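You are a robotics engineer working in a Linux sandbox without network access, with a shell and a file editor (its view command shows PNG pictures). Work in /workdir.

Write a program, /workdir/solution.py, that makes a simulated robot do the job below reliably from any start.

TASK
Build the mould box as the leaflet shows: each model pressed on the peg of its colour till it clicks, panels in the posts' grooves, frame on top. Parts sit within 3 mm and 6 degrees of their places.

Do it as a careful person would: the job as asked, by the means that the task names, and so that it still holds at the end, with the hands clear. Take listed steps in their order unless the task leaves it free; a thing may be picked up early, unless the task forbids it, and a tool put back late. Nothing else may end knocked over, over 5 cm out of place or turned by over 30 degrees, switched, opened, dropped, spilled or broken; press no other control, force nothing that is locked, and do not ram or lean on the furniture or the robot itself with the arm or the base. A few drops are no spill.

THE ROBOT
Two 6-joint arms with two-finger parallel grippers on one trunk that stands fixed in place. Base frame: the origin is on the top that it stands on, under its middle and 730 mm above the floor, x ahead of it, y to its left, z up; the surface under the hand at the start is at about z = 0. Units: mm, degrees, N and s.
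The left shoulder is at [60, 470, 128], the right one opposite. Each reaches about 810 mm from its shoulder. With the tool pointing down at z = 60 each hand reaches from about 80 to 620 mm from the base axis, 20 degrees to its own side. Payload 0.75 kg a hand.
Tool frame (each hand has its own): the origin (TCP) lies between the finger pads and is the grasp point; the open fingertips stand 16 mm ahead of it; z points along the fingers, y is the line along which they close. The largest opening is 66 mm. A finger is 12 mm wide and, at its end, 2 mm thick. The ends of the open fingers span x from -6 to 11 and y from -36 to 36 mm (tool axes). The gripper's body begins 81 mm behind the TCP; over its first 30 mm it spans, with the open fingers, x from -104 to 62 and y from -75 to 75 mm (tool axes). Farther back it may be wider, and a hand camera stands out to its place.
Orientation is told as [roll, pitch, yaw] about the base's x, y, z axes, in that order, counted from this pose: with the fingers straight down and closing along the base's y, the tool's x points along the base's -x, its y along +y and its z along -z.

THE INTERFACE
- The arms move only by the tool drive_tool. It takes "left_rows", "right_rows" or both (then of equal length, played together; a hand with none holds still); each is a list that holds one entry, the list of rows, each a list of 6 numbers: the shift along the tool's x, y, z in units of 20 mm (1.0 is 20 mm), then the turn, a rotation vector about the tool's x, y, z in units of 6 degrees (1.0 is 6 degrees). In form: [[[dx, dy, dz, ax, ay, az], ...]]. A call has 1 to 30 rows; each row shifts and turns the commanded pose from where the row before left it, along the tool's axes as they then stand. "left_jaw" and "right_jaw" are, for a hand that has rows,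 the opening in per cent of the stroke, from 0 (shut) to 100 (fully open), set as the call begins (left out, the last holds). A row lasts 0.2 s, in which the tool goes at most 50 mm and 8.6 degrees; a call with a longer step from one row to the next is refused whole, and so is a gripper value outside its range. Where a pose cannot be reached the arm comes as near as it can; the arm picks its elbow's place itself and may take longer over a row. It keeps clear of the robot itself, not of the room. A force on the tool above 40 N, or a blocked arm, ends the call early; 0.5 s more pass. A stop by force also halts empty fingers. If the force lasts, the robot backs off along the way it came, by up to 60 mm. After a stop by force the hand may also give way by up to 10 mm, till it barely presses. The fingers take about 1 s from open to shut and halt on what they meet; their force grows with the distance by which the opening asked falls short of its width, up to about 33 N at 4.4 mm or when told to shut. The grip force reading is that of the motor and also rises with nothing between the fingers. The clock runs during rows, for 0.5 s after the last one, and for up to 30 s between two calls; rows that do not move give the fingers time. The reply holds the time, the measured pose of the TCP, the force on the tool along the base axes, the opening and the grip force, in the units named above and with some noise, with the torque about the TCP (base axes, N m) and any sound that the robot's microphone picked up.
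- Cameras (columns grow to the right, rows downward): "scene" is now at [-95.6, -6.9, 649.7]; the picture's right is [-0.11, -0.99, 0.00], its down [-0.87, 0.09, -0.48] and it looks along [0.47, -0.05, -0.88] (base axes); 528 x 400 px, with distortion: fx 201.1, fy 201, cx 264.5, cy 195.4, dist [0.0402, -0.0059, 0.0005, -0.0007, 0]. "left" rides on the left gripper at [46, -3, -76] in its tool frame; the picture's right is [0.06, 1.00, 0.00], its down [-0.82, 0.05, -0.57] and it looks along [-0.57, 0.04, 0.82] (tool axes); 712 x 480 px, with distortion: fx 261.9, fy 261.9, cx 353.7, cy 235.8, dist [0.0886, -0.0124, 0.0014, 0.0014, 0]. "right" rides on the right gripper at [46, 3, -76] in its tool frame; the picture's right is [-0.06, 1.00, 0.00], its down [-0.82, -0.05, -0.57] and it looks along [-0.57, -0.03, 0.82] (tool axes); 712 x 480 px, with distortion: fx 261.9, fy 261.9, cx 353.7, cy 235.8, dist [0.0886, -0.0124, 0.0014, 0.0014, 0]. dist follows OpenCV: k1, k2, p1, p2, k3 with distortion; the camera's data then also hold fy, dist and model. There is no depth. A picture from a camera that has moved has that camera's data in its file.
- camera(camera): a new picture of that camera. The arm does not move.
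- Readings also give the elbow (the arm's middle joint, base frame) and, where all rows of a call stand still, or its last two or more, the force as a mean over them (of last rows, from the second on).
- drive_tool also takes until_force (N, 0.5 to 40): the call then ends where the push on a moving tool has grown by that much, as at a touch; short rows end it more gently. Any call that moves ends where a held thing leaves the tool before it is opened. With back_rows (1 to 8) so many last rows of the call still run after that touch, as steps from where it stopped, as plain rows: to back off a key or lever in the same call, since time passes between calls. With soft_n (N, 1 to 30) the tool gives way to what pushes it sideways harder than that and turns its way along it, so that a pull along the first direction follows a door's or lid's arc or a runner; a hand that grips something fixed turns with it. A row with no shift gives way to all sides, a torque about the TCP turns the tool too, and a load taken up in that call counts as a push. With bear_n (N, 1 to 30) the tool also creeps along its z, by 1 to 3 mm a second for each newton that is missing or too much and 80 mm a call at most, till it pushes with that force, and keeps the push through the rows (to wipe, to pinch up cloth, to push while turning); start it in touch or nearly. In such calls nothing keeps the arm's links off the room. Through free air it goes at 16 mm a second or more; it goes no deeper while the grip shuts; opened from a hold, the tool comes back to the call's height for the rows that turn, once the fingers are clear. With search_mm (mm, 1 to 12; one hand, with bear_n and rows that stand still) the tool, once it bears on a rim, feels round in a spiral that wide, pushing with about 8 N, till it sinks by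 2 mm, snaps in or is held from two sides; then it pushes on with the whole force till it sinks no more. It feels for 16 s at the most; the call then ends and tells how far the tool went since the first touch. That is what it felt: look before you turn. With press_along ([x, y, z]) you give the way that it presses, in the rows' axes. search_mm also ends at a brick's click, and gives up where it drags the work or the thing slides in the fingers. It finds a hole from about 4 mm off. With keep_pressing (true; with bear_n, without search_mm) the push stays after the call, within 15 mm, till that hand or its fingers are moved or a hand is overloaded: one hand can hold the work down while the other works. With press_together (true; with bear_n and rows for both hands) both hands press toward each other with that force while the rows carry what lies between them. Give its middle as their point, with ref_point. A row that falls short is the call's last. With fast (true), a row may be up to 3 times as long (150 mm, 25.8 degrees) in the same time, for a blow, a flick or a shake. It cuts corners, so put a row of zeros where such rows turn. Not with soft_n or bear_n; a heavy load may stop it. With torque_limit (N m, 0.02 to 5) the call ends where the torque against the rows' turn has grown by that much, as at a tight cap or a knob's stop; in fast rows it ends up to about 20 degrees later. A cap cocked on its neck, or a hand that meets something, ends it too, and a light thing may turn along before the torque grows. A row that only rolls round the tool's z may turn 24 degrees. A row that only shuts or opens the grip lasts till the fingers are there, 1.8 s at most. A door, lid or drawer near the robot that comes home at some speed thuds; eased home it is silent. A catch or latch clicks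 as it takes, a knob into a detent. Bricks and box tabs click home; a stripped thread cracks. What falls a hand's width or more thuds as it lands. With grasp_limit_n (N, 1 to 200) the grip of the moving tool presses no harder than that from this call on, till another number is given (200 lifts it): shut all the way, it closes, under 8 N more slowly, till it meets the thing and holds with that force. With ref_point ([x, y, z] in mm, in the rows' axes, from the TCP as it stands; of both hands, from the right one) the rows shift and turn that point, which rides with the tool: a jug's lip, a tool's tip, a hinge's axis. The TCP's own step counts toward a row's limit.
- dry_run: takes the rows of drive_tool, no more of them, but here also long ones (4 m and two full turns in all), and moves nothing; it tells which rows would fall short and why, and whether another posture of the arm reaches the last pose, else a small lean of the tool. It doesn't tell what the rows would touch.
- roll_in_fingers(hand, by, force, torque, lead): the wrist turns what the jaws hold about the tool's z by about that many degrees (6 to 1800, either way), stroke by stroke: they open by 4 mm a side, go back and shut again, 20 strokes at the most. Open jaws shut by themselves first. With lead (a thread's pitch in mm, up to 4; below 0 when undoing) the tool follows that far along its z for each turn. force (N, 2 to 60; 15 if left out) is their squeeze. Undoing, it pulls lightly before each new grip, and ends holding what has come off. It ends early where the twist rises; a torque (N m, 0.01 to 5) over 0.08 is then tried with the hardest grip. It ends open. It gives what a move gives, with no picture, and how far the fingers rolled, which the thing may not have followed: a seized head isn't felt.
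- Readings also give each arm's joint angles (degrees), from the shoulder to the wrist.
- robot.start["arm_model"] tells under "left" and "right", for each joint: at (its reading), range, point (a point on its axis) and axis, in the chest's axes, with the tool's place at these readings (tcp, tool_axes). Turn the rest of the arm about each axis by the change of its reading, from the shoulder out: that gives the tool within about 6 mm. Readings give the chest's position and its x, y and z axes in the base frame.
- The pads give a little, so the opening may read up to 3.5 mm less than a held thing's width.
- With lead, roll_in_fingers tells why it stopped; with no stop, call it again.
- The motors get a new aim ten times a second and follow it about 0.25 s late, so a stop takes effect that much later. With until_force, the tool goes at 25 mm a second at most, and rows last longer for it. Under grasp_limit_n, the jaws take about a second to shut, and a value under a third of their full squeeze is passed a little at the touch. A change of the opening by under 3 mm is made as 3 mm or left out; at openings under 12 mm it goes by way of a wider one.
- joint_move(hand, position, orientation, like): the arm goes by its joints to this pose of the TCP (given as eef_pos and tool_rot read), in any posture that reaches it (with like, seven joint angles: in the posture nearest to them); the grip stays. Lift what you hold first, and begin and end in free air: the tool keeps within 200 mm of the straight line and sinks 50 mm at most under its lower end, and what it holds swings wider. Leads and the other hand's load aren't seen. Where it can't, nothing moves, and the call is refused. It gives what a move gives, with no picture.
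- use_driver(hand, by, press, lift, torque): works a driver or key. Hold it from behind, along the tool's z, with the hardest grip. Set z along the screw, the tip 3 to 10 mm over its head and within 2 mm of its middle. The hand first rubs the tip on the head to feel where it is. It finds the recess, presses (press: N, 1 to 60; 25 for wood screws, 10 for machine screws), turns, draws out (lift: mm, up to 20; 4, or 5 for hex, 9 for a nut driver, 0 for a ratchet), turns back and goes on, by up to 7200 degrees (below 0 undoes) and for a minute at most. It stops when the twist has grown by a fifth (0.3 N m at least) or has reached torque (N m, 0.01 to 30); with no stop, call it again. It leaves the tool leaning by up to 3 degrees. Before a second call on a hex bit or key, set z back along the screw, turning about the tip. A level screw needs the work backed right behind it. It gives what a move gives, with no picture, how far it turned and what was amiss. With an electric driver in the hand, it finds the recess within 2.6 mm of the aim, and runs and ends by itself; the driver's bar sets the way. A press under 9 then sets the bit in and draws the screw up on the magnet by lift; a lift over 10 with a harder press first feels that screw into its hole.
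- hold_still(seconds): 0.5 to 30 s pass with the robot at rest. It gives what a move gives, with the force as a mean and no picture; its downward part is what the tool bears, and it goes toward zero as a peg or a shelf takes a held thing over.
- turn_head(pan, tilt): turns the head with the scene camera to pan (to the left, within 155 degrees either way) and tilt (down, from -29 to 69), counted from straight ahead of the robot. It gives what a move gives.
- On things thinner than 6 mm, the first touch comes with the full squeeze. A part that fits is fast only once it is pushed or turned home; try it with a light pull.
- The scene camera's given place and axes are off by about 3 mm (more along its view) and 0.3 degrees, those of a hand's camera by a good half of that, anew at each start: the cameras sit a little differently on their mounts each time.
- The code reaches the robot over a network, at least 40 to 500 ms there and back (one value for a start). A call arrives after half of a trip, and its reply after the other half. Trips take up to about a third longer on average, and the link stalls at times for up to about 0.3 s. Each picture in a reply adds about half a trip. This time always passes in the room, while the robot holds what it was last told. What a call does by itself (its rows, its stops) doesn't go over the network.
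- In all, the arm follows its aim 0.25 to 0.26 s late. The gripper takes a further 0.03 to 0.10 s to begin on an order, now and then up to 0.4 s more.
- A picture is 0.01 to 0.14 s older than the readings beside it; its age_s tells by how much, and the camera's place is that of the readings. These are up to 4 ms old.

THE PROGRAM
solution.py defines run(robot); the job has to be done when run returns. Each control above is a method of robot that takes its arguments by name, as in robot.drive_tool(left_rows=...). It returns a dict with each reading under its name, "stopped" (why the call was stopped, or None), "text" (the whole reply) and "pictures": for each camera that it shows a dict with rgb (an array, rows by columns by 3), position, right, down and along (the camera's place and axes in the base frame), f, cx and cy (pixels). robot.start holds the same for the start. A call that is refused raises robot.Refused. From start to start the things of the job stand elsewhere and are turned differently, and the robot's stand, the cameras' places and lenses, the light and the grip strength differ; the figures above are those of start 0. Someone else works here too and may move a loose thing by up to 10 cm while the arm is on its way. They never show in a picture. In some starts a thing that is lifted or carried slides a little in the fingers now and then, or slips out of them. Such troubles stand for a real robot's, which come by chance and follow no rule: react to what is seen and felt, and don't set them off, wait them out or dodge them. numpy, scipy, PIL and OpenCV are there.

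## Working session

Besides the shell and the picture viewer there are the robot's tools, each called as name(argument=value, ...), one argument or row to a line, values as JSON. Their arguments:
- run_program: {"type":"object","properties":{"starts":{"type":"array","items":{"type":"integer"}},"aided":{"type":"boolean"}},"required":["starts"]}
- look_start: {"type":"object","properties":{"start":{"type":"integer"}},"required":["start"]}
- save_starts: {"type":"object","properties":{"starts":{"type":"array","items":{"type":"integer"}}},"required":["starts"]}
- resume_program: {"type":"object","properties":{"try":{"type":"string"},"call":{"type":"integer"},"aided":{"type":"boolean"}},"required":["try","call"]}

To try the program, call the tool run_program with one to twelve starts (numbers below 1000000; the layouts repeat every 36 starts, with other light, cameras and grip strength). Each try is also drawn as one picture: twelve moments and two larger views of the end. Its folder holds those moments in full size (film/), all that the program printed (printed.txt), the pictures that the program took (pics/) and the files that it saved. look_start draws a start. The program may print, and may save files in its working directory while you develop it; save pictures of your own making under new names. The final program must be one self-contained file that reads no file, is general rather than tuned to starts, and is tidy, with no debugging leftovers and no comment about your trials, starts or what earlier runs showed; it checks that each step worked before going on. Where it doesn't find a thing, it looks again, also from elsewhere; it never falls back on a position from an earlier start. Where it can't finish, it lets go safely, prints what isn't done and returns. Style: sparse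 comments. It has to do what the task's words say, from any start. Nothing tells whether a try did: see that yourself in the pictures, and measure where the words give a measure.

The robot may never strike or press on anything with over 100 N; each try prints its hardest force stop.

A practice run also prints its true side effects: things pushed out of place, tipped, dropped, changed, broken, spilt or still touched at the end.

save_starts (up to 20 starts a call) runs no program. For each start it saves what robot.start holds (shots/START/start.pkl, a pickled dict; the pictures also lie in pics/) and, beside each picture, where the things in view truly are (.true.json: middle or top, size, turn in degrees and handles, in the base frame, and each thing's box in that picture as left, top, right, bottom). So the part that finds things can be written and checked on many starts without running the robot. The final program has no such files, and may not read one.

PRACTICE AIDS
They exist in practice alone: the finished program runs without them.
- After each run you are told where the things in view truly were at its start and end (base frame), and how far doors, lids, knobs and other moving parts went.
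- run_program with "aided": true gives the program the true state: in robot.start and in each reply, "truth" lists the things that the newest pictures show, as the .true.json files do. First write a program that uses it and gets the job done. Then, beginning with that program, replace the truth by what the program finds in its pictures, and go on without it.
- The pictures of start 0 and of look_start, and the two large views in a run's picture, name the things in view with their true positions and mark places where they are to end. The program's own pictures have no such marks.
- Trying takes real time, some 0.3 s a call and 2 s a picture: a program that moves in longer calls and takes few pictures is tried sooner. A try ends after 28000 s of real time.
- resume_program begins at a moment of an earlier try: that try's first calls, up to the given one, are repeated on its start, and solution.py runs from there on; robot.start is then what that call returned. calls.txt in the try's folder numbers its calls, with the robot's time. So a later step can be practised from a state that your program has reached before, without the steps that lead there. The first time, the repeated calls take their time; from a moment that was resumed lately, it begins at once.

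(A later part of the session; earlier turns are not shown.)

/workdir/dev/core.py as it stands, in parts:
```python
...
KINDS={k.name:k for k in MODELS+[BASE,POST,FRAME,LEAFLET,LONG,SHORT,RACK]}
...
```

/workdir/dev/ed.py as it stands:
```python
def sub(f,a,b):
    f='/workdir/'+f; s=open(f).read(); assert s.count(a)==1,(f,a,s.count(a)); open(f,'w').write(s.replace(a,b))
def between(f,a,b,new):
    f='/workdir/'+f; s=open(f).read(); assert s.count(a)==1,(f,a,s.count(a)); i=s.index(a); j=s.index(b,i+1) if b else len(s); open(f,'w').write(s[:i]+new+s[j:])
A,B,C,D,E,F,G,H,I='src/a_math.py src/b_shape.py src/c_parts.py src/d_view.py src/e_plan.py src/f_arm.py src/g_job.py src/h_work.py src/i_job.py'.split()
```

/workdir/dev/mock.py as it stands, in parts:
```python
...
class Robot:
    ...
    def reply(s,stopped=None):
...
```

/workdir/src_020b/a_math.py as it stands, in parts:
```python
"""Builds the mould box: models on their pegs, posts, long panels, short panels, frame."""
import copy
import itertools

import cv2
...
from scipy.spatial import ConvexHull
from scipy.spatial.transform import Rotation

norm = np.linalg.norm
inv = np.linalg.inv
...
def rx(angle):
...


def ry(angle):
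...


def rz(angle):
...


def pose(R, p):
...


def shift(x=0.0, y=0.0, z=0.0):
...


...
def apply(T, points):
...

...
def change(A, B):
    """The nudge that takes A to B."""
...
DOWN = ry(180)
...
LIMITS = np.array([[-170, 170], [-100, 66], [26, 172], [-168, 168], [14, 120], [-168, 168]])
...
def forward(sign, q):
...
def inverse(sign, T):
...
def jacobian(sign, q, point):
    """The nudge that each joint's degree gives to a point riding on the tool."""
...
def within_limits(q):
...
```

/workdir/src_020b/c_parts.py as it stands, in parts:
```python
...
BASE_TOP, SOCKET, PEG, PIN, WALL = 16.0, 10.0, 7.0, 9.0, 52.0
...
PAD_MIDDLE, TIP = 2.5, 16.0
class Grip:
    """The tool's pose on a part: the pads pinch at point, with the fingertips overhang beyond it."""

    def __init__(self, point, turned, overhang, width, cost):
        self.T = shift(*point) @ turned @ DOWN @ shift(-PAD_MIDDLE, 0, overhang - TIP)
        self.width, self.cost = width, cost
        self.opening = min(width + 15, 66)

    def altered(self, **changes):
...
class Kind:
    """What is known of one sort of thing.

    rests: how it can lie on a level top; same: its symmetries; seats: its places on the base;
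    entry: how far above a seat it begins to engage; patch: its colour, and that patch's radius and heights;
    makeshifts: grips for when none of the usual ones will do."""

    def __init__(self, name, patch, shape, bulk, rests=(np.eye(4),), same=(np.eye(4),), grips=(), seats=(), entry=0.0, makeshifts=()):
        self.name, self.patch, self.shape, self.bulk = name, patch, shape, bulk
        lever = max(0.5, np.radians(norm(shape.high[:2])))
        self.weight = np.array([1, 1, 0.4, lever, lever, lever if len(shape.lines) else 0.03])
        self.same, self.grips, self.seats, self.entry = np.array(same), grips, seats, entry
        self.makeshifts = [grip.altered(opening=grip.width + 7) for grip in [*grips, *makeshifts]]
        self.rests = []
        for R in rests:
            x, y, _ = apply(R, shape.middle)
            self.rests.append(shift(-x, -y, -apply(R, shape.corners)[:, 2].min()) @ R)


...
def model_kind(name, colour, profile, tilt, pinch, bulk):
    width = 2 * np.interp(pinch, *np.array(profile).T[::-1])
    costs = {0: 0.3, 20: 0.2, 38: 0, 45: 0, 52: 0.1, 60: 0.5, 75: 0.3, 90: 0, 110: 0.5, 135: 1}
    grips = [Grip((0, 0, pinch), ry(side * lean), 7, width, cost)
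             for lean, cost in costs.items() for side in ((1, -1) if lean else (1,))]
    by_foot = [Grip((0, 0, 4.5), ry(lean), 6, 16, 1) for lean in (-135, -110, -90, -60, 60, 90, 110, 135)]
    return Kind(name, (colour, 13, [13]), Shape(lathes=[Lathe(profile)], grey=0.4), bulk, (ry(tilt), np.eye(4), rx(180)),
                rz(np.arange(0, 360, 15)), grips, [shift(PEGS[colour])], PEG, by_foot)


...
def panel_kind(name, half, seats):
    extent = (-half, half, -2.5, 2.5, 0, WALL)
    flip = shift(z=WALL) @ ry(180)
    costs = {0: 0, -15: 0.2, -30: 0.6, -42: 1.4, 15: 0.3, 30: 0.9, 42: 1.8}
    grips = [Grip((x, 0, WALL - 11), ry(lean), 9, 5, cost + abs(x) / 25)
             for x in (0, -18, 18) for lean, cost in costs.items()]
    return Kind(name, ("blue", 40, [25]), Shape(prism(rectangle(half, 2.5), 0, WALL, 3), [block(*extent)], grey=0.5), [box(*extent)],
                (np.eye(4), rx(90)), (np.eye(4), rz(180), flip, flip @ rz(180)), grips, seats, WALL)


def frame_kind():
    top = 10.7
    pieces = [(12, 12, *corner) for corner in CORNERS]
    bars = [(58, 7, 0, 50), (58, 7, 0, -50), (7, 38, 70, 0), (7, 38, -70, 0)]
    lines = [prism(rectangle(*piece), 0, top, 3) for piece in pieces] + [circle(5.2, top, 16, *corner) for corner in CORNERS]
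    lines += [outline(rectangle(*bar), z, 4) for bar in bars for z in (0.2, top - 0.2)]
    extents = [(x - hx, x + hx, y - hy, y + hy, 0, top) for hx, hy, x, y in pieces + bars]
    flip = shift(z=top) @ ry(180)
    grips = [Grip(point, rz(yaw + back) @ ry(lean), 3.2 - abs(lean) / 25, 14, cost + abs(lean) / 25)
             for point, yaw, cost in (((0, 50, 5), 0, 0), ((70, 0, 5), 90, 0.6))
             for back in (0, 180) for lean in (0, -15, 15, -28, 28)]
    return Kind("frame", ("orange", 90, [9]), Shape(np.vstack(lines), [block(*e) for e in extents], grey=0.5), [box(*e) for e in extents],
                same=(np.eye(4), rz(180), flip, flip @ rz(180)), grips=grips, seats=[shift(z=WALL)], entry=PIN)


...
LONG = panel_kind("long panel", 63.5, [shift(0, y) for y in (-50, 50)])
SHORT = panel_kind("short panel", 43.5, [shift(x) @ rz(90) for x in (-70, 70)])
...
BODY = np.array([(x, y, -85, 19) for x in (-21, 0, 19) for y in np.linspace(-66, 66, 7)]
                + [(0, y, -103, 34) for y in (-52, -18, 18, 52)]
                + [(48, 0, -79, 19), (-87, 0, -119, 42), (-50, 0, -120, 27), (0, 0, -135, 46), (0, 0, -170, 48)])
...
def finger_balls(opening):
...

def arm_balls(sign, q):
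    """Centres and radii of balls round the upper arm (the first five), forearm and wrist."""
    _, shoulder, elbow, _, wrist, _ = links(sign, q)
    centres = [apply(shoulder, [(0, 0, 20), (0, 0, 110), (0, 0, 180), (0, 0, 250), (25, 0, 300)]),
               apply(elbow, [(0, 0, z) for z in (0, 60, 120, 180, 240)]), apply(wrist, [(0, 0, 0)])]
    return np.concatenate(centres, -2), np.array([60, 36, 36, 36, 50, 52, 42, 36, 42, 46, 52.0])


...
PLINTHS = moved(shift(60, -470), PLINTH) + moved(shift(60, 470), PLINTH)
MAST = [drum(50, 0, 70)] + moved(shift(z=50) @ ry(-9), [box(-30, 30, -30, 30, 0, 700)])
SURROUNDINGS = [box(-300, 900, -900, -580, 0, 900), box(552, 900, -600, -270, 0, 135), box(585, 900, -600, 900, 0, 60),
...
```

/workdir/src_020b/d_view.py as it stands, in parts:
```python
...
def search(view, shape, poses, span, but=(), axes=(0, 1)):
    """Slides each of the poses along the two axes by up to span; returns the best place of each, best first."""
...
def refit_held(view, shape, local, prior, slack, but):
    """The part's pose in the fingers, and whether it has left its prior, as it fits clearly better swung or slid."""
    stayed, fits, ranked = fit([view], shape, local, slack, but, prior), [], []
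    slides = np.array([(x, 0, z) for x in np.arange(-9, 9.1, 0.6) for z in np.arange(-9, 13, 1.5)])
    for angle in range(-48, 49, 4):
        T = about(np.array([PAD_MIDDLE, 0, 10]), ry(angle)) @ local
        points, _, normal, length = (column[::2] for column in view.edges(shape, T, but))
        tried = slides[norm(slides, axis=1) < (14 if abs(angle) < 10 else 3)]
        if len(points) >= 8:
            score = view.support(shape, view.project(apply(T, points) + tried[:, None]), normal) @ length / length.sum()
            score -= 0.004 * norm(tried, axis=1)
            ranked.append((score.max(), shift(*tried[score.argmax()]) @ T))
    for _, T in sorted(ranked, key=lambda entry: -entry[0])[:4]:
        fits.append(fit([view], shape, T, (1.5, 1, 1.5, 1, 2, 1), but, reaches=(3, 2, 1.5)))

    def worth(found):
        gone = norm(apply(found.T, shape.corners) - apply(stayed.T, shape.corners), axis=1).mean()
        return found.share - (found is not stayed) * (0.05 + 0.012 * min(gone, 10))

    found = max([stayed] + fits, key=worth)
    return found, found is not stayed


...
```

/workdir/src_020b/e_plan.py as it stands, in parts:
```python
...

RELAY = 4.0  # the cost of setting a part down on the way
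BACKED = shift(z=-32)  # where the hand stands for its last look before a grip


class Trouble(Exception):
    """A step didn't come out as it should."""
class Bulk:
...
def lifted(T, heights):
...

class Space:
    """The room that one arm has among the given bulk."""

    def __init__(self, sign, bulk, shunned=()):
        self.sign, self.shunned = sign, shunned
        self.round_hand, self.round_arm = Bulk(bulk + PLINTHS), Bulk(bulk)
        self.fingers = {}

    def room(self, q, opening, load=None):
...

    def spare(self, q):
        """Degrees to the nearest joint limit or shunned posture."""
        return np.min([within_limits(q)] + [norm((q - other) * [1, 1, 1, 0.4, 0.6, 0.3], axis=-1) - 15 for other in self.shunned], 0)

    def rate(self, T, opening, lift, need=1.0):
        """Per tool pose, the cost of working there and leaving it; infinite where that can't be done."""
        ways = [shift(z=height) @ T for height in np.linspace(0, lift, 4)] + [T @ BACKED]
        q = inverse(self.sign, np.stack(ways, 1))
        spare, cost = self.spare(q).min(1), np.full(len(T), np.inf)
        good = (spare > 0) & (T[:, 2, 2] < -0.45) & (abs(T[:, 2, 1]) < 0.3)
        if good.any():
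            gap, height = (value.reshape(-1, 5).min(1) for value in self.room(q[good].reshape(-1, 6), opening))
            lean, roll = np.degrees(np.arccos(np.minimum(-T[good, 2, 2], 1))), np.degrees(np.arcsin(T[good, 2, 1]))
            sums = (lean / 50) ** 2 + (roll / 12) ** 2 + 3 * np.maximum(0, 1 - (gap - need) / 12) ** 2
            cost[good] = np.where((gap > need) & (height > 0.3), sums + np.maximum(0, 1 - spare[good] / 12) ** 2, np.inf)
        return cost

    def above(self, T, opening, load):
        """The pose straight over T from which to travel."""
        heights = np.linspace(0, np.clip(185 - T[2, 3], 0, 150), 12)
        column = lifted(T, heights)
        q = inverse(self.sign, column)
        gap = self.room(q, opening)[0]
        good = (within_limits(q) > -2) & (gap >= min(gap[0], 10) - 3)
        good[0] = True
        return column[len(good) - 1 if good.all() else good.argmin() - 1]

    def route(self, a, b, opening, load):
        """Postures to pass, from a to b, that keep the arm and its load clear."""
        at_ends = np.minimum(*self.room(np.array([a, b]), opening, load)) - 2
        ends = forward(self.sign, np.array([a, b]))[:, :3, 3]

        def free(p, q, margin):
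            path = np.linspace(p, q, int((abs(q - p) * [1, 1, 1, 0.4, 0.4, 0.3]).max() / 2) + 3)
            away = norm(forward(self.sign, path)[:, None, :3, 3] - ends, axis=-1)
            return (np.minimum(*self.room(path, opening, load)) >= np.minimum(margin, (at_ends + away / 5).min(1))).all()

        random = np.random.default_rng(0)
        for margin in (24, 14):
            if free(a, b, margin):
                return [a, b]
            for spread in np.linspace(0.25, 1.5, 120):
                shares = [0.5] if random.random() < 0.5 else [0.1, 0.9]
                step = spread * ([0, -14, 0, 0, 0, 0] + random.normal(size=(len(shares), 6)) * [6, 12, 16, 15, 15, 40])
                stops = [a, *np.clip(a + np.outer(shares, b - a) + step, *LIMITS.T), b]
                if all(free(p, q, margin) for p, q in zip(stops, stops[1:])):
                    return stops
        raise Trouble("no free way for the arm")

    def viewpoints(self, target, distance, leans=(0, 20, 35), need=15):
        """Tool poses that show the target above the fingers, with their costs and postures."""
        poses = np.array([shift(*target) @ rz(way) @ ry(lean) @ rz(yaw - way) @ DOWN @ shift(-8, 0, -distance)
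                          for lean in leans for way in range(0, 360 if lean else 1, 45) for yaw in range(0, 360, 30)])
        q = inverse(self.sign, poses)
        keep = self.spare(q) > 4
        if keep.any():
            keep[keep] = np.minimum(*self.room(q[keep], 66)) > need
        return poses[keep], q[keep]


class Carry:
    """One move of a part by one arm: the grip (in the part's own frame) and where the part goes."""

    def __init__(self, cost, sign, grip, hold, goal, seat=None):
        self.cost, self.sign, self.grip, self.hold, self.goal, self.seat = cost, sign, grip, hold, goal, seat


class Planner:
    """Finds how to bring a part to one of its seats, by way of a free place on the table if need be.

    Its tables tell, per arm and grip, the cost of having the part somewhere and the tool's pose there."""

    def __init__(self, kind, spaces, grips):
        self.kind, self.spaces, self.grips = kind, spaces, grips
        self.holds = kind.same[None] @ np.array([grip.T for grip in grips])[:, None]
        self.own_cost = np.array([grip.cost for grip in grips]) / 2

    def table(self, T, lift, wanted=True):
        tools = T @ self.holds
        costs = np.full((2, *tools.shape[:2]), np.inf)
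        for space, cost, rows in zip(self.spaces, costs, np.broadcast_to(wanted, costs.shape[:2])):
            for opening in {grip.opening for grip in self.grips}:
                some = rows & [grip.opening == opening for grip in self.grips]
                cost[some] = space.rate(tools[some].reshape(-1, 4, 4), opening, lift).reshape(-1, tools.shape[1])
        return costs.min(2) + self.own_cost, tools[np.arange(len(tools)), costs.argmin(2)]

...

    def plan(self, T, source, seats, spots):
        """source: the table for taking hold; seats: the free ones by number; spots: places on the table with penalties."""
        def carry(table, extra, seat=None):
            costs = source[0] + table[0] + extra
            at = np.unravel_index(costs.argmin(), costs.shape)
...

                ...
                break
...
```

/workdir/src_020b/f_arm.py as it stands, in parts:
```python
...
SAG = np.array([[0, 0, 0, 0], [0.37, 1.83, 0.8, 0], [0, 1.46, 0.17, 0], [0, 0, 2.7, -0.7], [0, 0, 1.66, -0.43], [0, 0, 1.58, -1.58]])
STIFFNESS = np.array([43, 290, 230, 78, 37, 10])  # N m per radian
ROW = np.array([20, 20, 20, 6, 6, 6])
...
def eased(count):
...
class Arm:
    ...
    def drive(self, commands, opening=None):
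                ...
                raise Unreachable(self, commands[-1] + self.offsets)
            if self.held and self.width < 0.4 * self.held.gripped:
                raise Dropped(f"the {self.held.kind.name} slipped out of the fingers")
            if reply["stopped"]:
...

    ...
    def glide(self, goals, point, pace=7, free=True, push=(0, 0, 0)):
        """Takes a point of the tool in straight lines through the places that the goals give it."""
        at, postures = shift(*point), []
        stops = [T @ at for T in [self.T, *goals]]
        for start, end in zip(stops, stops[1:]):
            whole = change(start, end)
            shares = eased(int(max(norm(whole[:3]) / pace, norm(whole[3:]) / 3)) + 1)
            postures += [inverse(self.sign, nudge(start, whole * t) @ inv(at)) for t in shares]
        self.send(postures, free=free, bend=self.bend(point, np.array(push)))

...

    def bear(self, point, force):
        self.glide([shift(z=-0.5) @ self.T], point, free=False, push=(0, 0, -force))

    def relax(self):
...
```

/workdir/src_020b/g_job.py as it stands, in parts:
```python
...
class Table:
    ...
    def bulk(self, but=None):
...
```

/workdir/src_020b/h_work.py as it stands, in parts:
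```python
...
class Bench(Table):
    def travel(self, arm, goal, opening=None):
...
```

```bash
cd /workdir && rm -rf src_020b && cat > dev/e1.py <<'E'
from ed import *
# ---- parts
sub(C,'''    def __init__(self, point, turned, overhang, width, cost):
        self.T = shift(*point) @ turned @ DOWN @ shift(-PAD_MIDDLE, 0, overhang - TIP)
        self.width, self.cost = width, cost
''','''    def __init__(self, point, turned, overhang, width, cost, on_table=False):
        self.T = shift(*point) @ turned @ DOWN @ shift(-PAD_MIDDLE, 0, overhang - TIP)
        self.width, self.cost, self.on_table = width, cost, on_table
''')
sub(C,'''    makeshifts: grips for when none of the usual ones will do."""

    def __init__(self, name, patch, shape, bulk, rests=(np.eye(4),), same=(np.eye(4),), grips=(), seats=(), entry=0.0, makeshifts=()):
        self.name, self.patch, self.shape, self.bulk = name, patch, shape, bulk
''','''    makeshifts: grips for when none of the usual ones will do; sure: the share of its edges that a good fit shows."""

    def __init__(self, name, patch, shape, bulk, rests=(np.eye(4),), same=(np.eye(4),), grips=(), seats=(), entry=0.0,
                 makeshifts=(), sure=0.55):
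        self.name, self.patch, self.shape, self.bulk, self.sure = name, patch, shape, bulk, sure
''')
sub(C,"self.makeshifts = [grip.altered(opening=grip.width + 7) for grip in [*grips, *makeshifts]]",
      "self.makeshifts = [*makeshifts] + [grip.altered(opening=grip.width + 7, cost=grip.cost + 1) for grip in [*grips, *makeshifts]]")
sub(C,'''    return Kind(name, (colour, 13, [13]),''','''    height = profile[-1][1]
    by_ends = [Grip((0, 0, height / 2), rx(90) @ ry(lean), 7, height, 1.5) for lean in (0,)]
    return Kind(name, (colour, 13, [13]),''')
sub(C,"by_ends = [Grip((0, 0, height / 2), rx(90) @ ry(lean), 7, height, 1.5) for lean in (0,)]","by_ends = [Grip((0, 0, height / 2), rx(side), 7, height, 1.5) for side in (90, -90)]")
sub(C,"PEG, by_foot)","PEG, by_foot + by_ends)")
sub(C,'''    grips = [Grip((x, 0, WALL - 11), ry(lean), 9, 5, cost + abs(x) / 25)
             for x in (0, -18, 18) for lean, cost in costs.items()]
''','''    grips = [Grip((x, 0, WALL - 11), ry(lean), 9, 5, cost + (x / 20) ** 2)
             for x in (0, -18, 18, -33, 33) for lean, cost in costs.items()]
    across = [Grip((x, 0, WALL / 2), rx(90) @ ry(lean), 1.6, WALL, 1 + abs(lean) / 20, on_table=True)
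              for x in (0, -16, 16) for lean in (0, -20, 20)]
''')
sub(C,"grips, seats, WALL)","grips, seats, WALL, across, sure=0.62)")
sub(C,"seats=[shift(z=WALL)], entry=PIN)","seats=[shift(z=WALL)], entry=PIN, sure=0.66)")
sub(C,'''MAST = [''','''# round the shoulders the robot refuses to take a hand, going by its readings
KEEP_OUT = [(shift(60, y, 37) @ rz(a), np.array([118 if a % 90 else 113, 46, 38]), 0) for y in (-470, 470) for a in (0, 45, 90, 135)]
MAST = [''')
sub(C,'''def arm_balls(sign, q):''','''@functools.lru_cache(maxsize=None)
def hand_balls(opening):
    return np.vstack([finger_balls(opening), BODY])


def arm_balls(sign, q):''')
sub(A,"import copy\n","import copy\nimport functools\n")
sub(F,"[43, 290, 230,","[43, 255, 230,")
E
cd dev && python3 e1.py && cd .. && sed -n '/^def model_kind/,/^def post_kind/p' src/c_parts.py
```

```text
def model_kind(name, colour, profile, tilt, pinch, bulk):
    width = 2 * np.interp(pinch, *np.array(profile).T[::-1])
    costs = {0: 0.3, 20: 0.2, 38: 0, 45: 0, 52: 0.1, 60: 0.5, 75: 0.3, 90: 0, 110: 0.5, 135: 1}
    grips = [Grip((0, 0, pinch), ry(side * lean), 7, width, cost)
             for lean, cost in costs.items() for side in ((1, -1) if lean else (1,))]
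    by_foot = [Grip((0, 0, 4.5), ry(lean), 6, 16, 1) for lean in (-135, -110, -90, -60, 60, 90, 110, 135)]
    height = profile[-1][1]
    by_ends = [Grip((0, 0, height / 2), rx(side), 7, height, 1.5) for side in (90, -90)]
    return Kind(name, (colour, 13, [13]), Shape(lathes=[Lathe(profile)], grey=0.4), bulk, (ry(tilt), np.eye(4), rx(180)),
                rz(np.arange(0, 360, 15)), grips, [shift(PEGS[colour])], PEG, by_foot + by_ends)


def post_kind():
```

```bash
cd /workdir && cat > dev/e2.py <<'E'
from ed import *
sub(E,'''RELAY = 4.0  # the cost of setting a part down on the way
BACKED = shift(z=-32)  # where the hand stands for its last look before a grip
''','''RELAY = 4.0  # the cost of setting a part down, or passing it to the other hand, on the way
BACKED = shift(z=-32)  # where the hand stands for its last look before a grip
RANDOM = np.random.default_rng(0)
MID_AIR = np.array([pose(R, RANDOM.uniform((230, -110, 190), (370, 110, 280)))
                    for R in Rotation.from_quat(RANDOM.normal(size=(3000, 4))).as_matrix()])
''')
between(E,'class Space:','    def spare(self, q):','''def hand_at(T, opening):
    balls = hand_balls(opening)
    return np.c_[apply(T, balls[:, :3]), balls[:, 3]]


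def limb_at(sign, q, opening):
    return np.vstack([np.c_[arm_balls(sign, q)], hand_at(forward(sign, q), opening)])


def gap_between(balls, others):
    return (cdist(balls[:, :3], others[:, :3]) - balls[:, 3:] - others[:, 3]).min()


class Space:
    """The room that one arm has among the given bulk."""

    def __init__(self, arm, bulk):
        self.sign, self.shunned, self.offsets = arm.sign, arm.shunned, arm.offsets
        self.round_hand, self.round_arm, self.keep_out = Bulk(bulk + PLINTHS), Bulk(bulk), Bulk(KEEP_OUT)

    def room(self, q, opening, load=None):
        """Per posture, the gap to the nearest thing and the gap to the table."""
        bare = hand_balls(opening)
        balls = bare if load is None else np.vstack([bare, load])
        T = forward(self.sign, q)
        hand, (arm, radii) = apply(T, balls[:, :3]), arm_balls(self.sign, q)
        own = norm(apply(T, BODY[::2, :3])[:, :, None] - arm[:, None, :5], axis=-1) - radii[:5] - BODY[::2, 3:]
        gaps = [self.round_hand.gap(hand, balls[:, 3]), self.round_arm.gap(arm[:, 1:], radii[1:]), own.min((1, 2)),
                self.keep_out.gap(apply(forward(self.sign, q - self.offsets), bare[:, :3]), bare[:, 3])]
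        return np.min(gaps, 0), (hand[..., 2] - balls[:, 3]).min(1)

''')
between(E,'            sums = (lean / 50)','    def viewpoints(','''            sums = (lean / 50) ** 2 + (roll / 12) ** 2 + 3 * np.maximum(0, 1 - (gap - need) / 12) ** 2
            sums += np.maximum(0, 1 - spare[good] / 12) ** 2 + (np.maximum(0, 62 - q[good, 0, 2]) / 20) ** 2
            cost[good] = np.where((gap > need) & (height > 0.3), sums, np.inf)
        return cost

    def awkwardness(self, T):
        """Per tool pose in mid air, the cost of the posture; and the postures there and backed off."""
        q = inverse(self.sign, np.stack([T, T @ BACKED], 1))
        spare = self.spare(q).min(1)
        cost = 3 * np.maximum(0, 1 - spare / 30) ** 2 + (1 + T[:, 2, 2]) ** 2 / 2 + (q[:, 0, 3] / 150) ** 2
        return np.where(spare > 6, cost, np.inf), q

    def above(self, T, opening):
        """The pose straight over T from which to travel."""
        column = lifted(T, np.linspace(0, np.clip(185 - T[2, 3], 0, 150), 12))
        q = inverse(self.sign, column)
        gap = self.room(q, opening)[0]
        good = (within_limits(q) > -2) & (gap >= min(gap[0], 10) - 3)
        good[0] = True
        return column[len(good) - 1 if good.all() else good.argmin() - 1]

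    def route(self, a, b, opening, load):
        """Postures to pass, from a to b, that keep the arm and its load clear."""
        at_ends = np.minimum(*self.room(np.array([a, b]), opening, load)) - 2
        ends = forward(self.sign, np.array([a, b]))[:, :3, 3]
        weight, scatter = np.array([1, 1, 1, 0.4, 0.4, 0.3]), np.array([6, 12, 16, 15, 15, 40])

        def free(p, q, margin):
            path = np.linspace(p, q, int((abs(q - p) * weight).max() / 2) + 3)
            away = norm(forward(self.sign, path)[:, None, :3, 3] - ends, axis=-1)
            return (np.minimum(*self.room(path, opening, load)) >= np.minimum(margin, (at_ends + away / 5).min(1))).all()

        for margin in (24, 14):
            if free(a, b, margin):
                return [a, b]
            for spread in np.linspace(0.25, 1.5, 80):
                shares = [0.5] if RANDOM.random() < 0.5 else [0.1, 0.9]
                step = spread * ([0, -14, 0, 0, 0, 0] + RANDOM.normal(size=(len(shares), 6)) * scatter)
                stops = [a, *np.clip(a + np.outer(shares, b - a) + step, *LIMITS.T), b]
                if all(free(p, q, margin) for p, q in zip(stops, stops[1:])):
                    return stops
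        # else grow paths from both ends till two of them meet
        trees = [[[a]], [[b]]]
        for k in range(900):
            own, other, margin = trees[k % 2], trees[1 - k % 2], 14 if k < 500 else 7
            path = own[int(len(own) * RANDOM.random() ** 2)]
            q = np.clip(path[-1] + RANDOM.uniform(0.2, 1.6) * RANDOM.normal(size=6) * scatter, *LIMITS.T)
            if free(path[-1], q, margin):
                own.append(path + [q])
                for rest in sorted(other, key=lambda rest: norm((rest[-1] - q) * weight))[:2]:
                    if free(q, rest[-1], margin):
                        return (own[-1] + rest[::-1])[::-1 if k % 2 else 1]
        raise Trouble("no free way for the arm")

''')
between(E,'class Carry:','    def table(self','''class Carry:
    """One move of a part by one arm: the grip (in the part's own frame), where the part goes, and who takes it there."""

    def __init__(self, cost, sign=0, grip=None, hold=None, goal=None, seat=None, onward=None):
        self.cost, self.sign, self.grip, self.hold = cost, sign, grip, hold
        self.goal, self.seat, self.onward = goal, seat, onward


class Planner:
    """Finds how to bring a part to one of its seats, by way of the table or of the other hand if need be.

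    Its tables tell, per arm and grip, the cost of having the part somewhere and the tool's pose there."""

    def __init__(self, kind, spaces, grips):
        self.kind, self.spaces, self.grips = kind, spaces, grips
        self.holds = kind.same[None] @ np.array([grip.T for grip in grips])[:, None]
        self.own_cost = np.array([grip.cost for grip in grips]) / 2

''')
between(E,'    def plan(self, T, source',None,'''    def meeting(self, giver, taker):
        """The cost of the best place in mid air for the part to change hands, and that place."""
        sides = [(space, carry.grip.opening, *space.awkwardness(MID_AIR @ carry.hold))
                 for carry in (giver, taker) for space in self.spaces if space.sign == carry.sign]
        costs = sides[0][2] + sides[1][2]
        for k in np.argsort(costs)[:min(np.isfinite(costs).sum(), 25)]:
            room = min(np.min(space.room(q[k], opening)) for space, opening, _, q in sides)
            gap = min(gap_between(*(limb_at(space.sign, q[k, 0] - told * space.offsets, opening) for space, opening, _, q in sides))
                      for told in (0, 1))
            if room > 22 and gap > 12:
                return costs[k], MID_AIR[k]
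        return np.inf, None

    def handover(self, T, source, end, best):
        """A carry that ends in the other hand, if there is a better one than best."""
        pairs, start = [], source[0] - self.own_cost
        end = np.minimum(end, end.min() + RELAY + self.own_cost)
        for a, b in ((0, 1), (1, 0)):
            for g, k in itertools.product(np.argsort(start[a])[:20], np.argsort(end[b])[:12]):
                if RELAY + start[a, g] + end[b, k] < best.cost:
                    giver = Carry(RELAY + start[a, g], self.spaces[a].sign, self.grips[g], inv(T) @ source[1][a, g])
                    for hold in self.holds[k]:
                        gap = gap_between(hand_at(giver.hold, giver.grip.opening), hand_at(hold, self.grips[k].opening))
                        cost = end[b, k] + 3 * max(0, 1 - (gap - 12) / 24) ** 2
                        pairs += [(giver, Carry(cost, self.spaces[b].sign, self.grips[k], hold))] * int(gap > 12)
        for giver, taker in sorted(pairs, key=lambda pair: pair[0].cost + pair[1].cost)[:40]:
            if giver.cost + taker.cost + 0.8 < best.cost:
                cost, goal = self.meeting(giver, taker)
                if giver.cost + taker.cost + cost < best.cost:
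                    best = Carry(giver.cost + taker.cost + cost, giver.sign, giver.grip, giver.hold, goal, onward=taker)
        return best

    def plan(self, T, source, seats, spots, regrip):
        """source: the table for taking hold; seats: the free ones by number; spots: places on the table with penalties."""
        def carry(table, extra, seat=None):
            costs = source[0] + table[0] + extra
            at = np.unravel_index(costs.argmin(), costs.shape)
            hold = inv(T) @ source[1][at]
            return Carry(costs[at], self.spaces[at[0]].sign, self.grips[at[1]], hold, table[1][at] @ inv(hold), seat)

        ends = {number: self.table(seat, self.kind.entry + 22) for number, seat in seats.items()}
        best = min((carry(table, 4 * RELAY * regrip, number) for number, table in ends.items()), key=lambda found: found.cost)
        start, end = source[0], np.min([costs for costs, _ in ends.values()], 0)
        if self.kind in (LONG, SHORT):
            return self.handover(T, source, end, best)
        wanted, idle = (start < start.min() + 2.5) | (end < end.min() + 2.5), 0
        for penalty, spot in spots:
            if not RELAY + penalty + start.min() + end.min() < best.cost - 0.3 or idle > 40 and best.cost < 2.5 * RELAY:
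                break
            there = self.table(spot, 40, wanted)
            found = carry(there, RELAY + penalty + min((there[0] + end).min(), end.min() + 2 * RELAY))
            best, idle = (found, 0) if found.cost < best.cost - 0.1 else (best, idle + 1)
        return best
''')
sub(A,"from scipy.spatial.transform","from scipy.spatial.distance import cdist\nfrom scipy.spatial.transform")

# ---- arm
sub(F,'''            whole = change(start, end)
            shares = eased(int(max(norm(whole[:3]) / pace, norm(whole[3:]) / 3)) + 1)
''','''            whole = change(start, end)
            swept = levers @ abs(inverse(self.sign, end @ inv(at)) - inverse(self.sign, start @ inv(at)))
            shares = eased(int(max(norm(whole[:3]) / pace, norm(whole[3:]) / 3, swept / 5 / pace)) + 1)
''')
sub(F,'''        at, postures = shift(*point), []
''','''        at, postures = shift(*point), []
        levers = norm(jacobian(self.sign, self.q, apply(self.T, point))[:3], axis=0)
''')
sub(F,'''            if self.held and self.width < 0.4 * self.held.gripped:
''','''            if self.held and (self.width < 0.4 * self.held.gripped or "left the tool" in str(reply["stopped"])):
''')
sub(F,'''    def bear(self, point, force):
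        self.glide([shift(z=-0.5) @ self.T], point, free=False, push=(0, 0, -force))
''','''    def bear(self, point, force, sideways=(0, 0)):
        self.glide([shift(z=-0.5) @ self.T], point, free=False, push=(*sideways, -force))
''')
sub(D,"    slides = np.array([(x, 0, z) for x in np.arange(-9, 9.1, 0.6) for z in np.arange(-9, 13, 1.5)])\n",
      "    far = max(9, shape.radius / 5)\n    slides = np.array([(x, 0, z) for x in np.arange(-far, far + 0.1, 0.6) for z in np.arange(-9, 13, 1.5)])\n")
sub(D,"(14 if abs(angle) < 10 else 3)","(far + 5 if abs(angle) < 10 else 3)")
E
cd dev && python3 e2.py; grep -n "radius" ../src/b_shape.py | head -3; python3 -c "
from core import *
print([(k.name,round(k.shape.radius)) for k in KINDS.values()])"
```

```text
35:    """A round body on the z axis through (x, y), given as (radius, height) from the bottom up."""
81:        self.middle, self.radius = (self.low + self.high) / 2, norm(self.high - self.low) / 2
85:        hidden = norm(np.cross(rays, self.middle - eye), axis=1) < (self.radius + 2) * norm(rays, axis=1)
[('cask', 25), ('buoy', 27), ('capstan', 25), ('base', 121), ('post', 39), ('frame', 103), ('leaflet', 261), ('long panel', 69), ('short panel', 51), ('slotted block', 81)]
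```

```bash
cd /workdir && grep -h "spots" runs/020_start{5,6,10,14}/log.txt | sed -e 's/  */ /g' | cut -c1-200 | head -30; grep -h "seated" runs/019*/log.txt runs/020*/log.txt | python3 -c "
import sys,re,numpy as np
from collections import defaultdict
d=defaultdict(list)
for l in sys.stdin:
    m=re.search(r'seated ([a-z ]+) ([\d.]+) (\d+) \[(.*?)\] \[(.*?)\]',l); d[m[1]].append([float(m[2])]+list(map(float,m[5].split())))
np.set_printoptions(precision=2,suppress=True)
for k,v in d.items(): v=np.array(v); print(k,len(v),v.min(0),v.max(0))
"
```

```text
 6 11.3 spots cask [[0.62, [ 145 -275]]]
 6 11.3 spots buoy [[0.57, [ 367 -272]], [0.50, [187 421]]]
 6 11.3 spots capstan [[0.55, [ 298 -236]]]
 6 11.3 spots post [[0.56, [28 79]], [0.52, [247 319]], [0.52, [166 91]], [0.49, [235 70]], [0.23, [358 412]], [0.19, [142 382]]]
 6 11.3 spots long panel [[0.06, [352 424]]]
 6 11.3 spots short panel [[0.06, [352 424]]]
 6 11.0 spots cask [[0.61, [ 25 -188]]]
 6 11.0 spots buoy [[0.54, [ 94 -209]]]
 6 11.0 spots capstan [[0.49, [ 136 -125]]]
 6 11.0 spots post [[0.56, [ 13 211]], [0.48, [430 271]], [0.44, [205 268]], [0.42, [184 205]], [0.35, [ 568 -356]], [0.10, [ 301 -236]]]
 6 11.0 spots long panel []
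 6 11.0 spots short panel []
 6 9.9 spots cask [[0.60, [ 145 -167]]]
 6 9.9 spots buoy [[0.56, [ 106 -227]]]
 6 9.9 spots capstan [[0.52, [259 109]]]
 6 9.9 spots post [[0.55, [82 -5]], [0.51, [190 -77]], [0.51, [187 298]], [0.41, [445 229]], [0.24, [388 448]], [0.17, [301 445]]]
 6 9.9 spots long panel []
 6 9.9 spots short panel []
 6 11.0 spots cask [[0.62, [124 -14]]]
 6 11.0 spots buoy [[0.55, [ 232 -164]]]
 6 11.0 spots capstan [[0.55, [ 100 -248]]]
 6 11.0 spots post [[0.53, [148 259]], [0.52, [211 43]], [0.51, [337 346]], [0.44, [451 136]], [0.20, [388 445]], [0.17, [244 427]]]
 6 11.0 spots long panel []
 6 11.0 spots short panel []
cask 16 [ 0.48 -1.04 -0.89 -0.18 -0.6  -1.3  -0.01] [0.97 0.85 0.18 4.38 0.59 0.98 0.01]
buoy 15 [ 0.45 -1.   -0.5   0.16 -0.35 -0.61 -0.  ] [ 0.79  0.9   0.36  2.89  0.52  0.3  -0.  ]
capstan 12 [ 0.53 -1.58 -1.08 -2.05 -1.78 -2.34 -0.01] [0.82 1.69 0.24 2.17 0.6  2.01 0.01]
post 48 [ 0.59 -0.99 -0.59 -2.37 -0.78 -0.61 -0.81] [ 0.85  1.19  0.75 -0.06  1.44  1.01  0.91]
long panel 23 [ 0.87 -0.58 -0.58 -2.   -2.27 -0.7  -0.16] [0.97 0.7  0.37 4.62 1.59 2.23 0.14]
short panel 21 [ 0.82 -1.08 -0.63 -1.76 -0.44 -0.88 -0.26] [0.97 0.96 0.58 1.23 0.44 1.16 0.22]
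frame 9 [ 0.82 -0.48 -0.88 -0.28 -0.68 -0.47 -0.06] [0.94 0.29 0.46 0.43 0.13 0.39 0.1 ]
```

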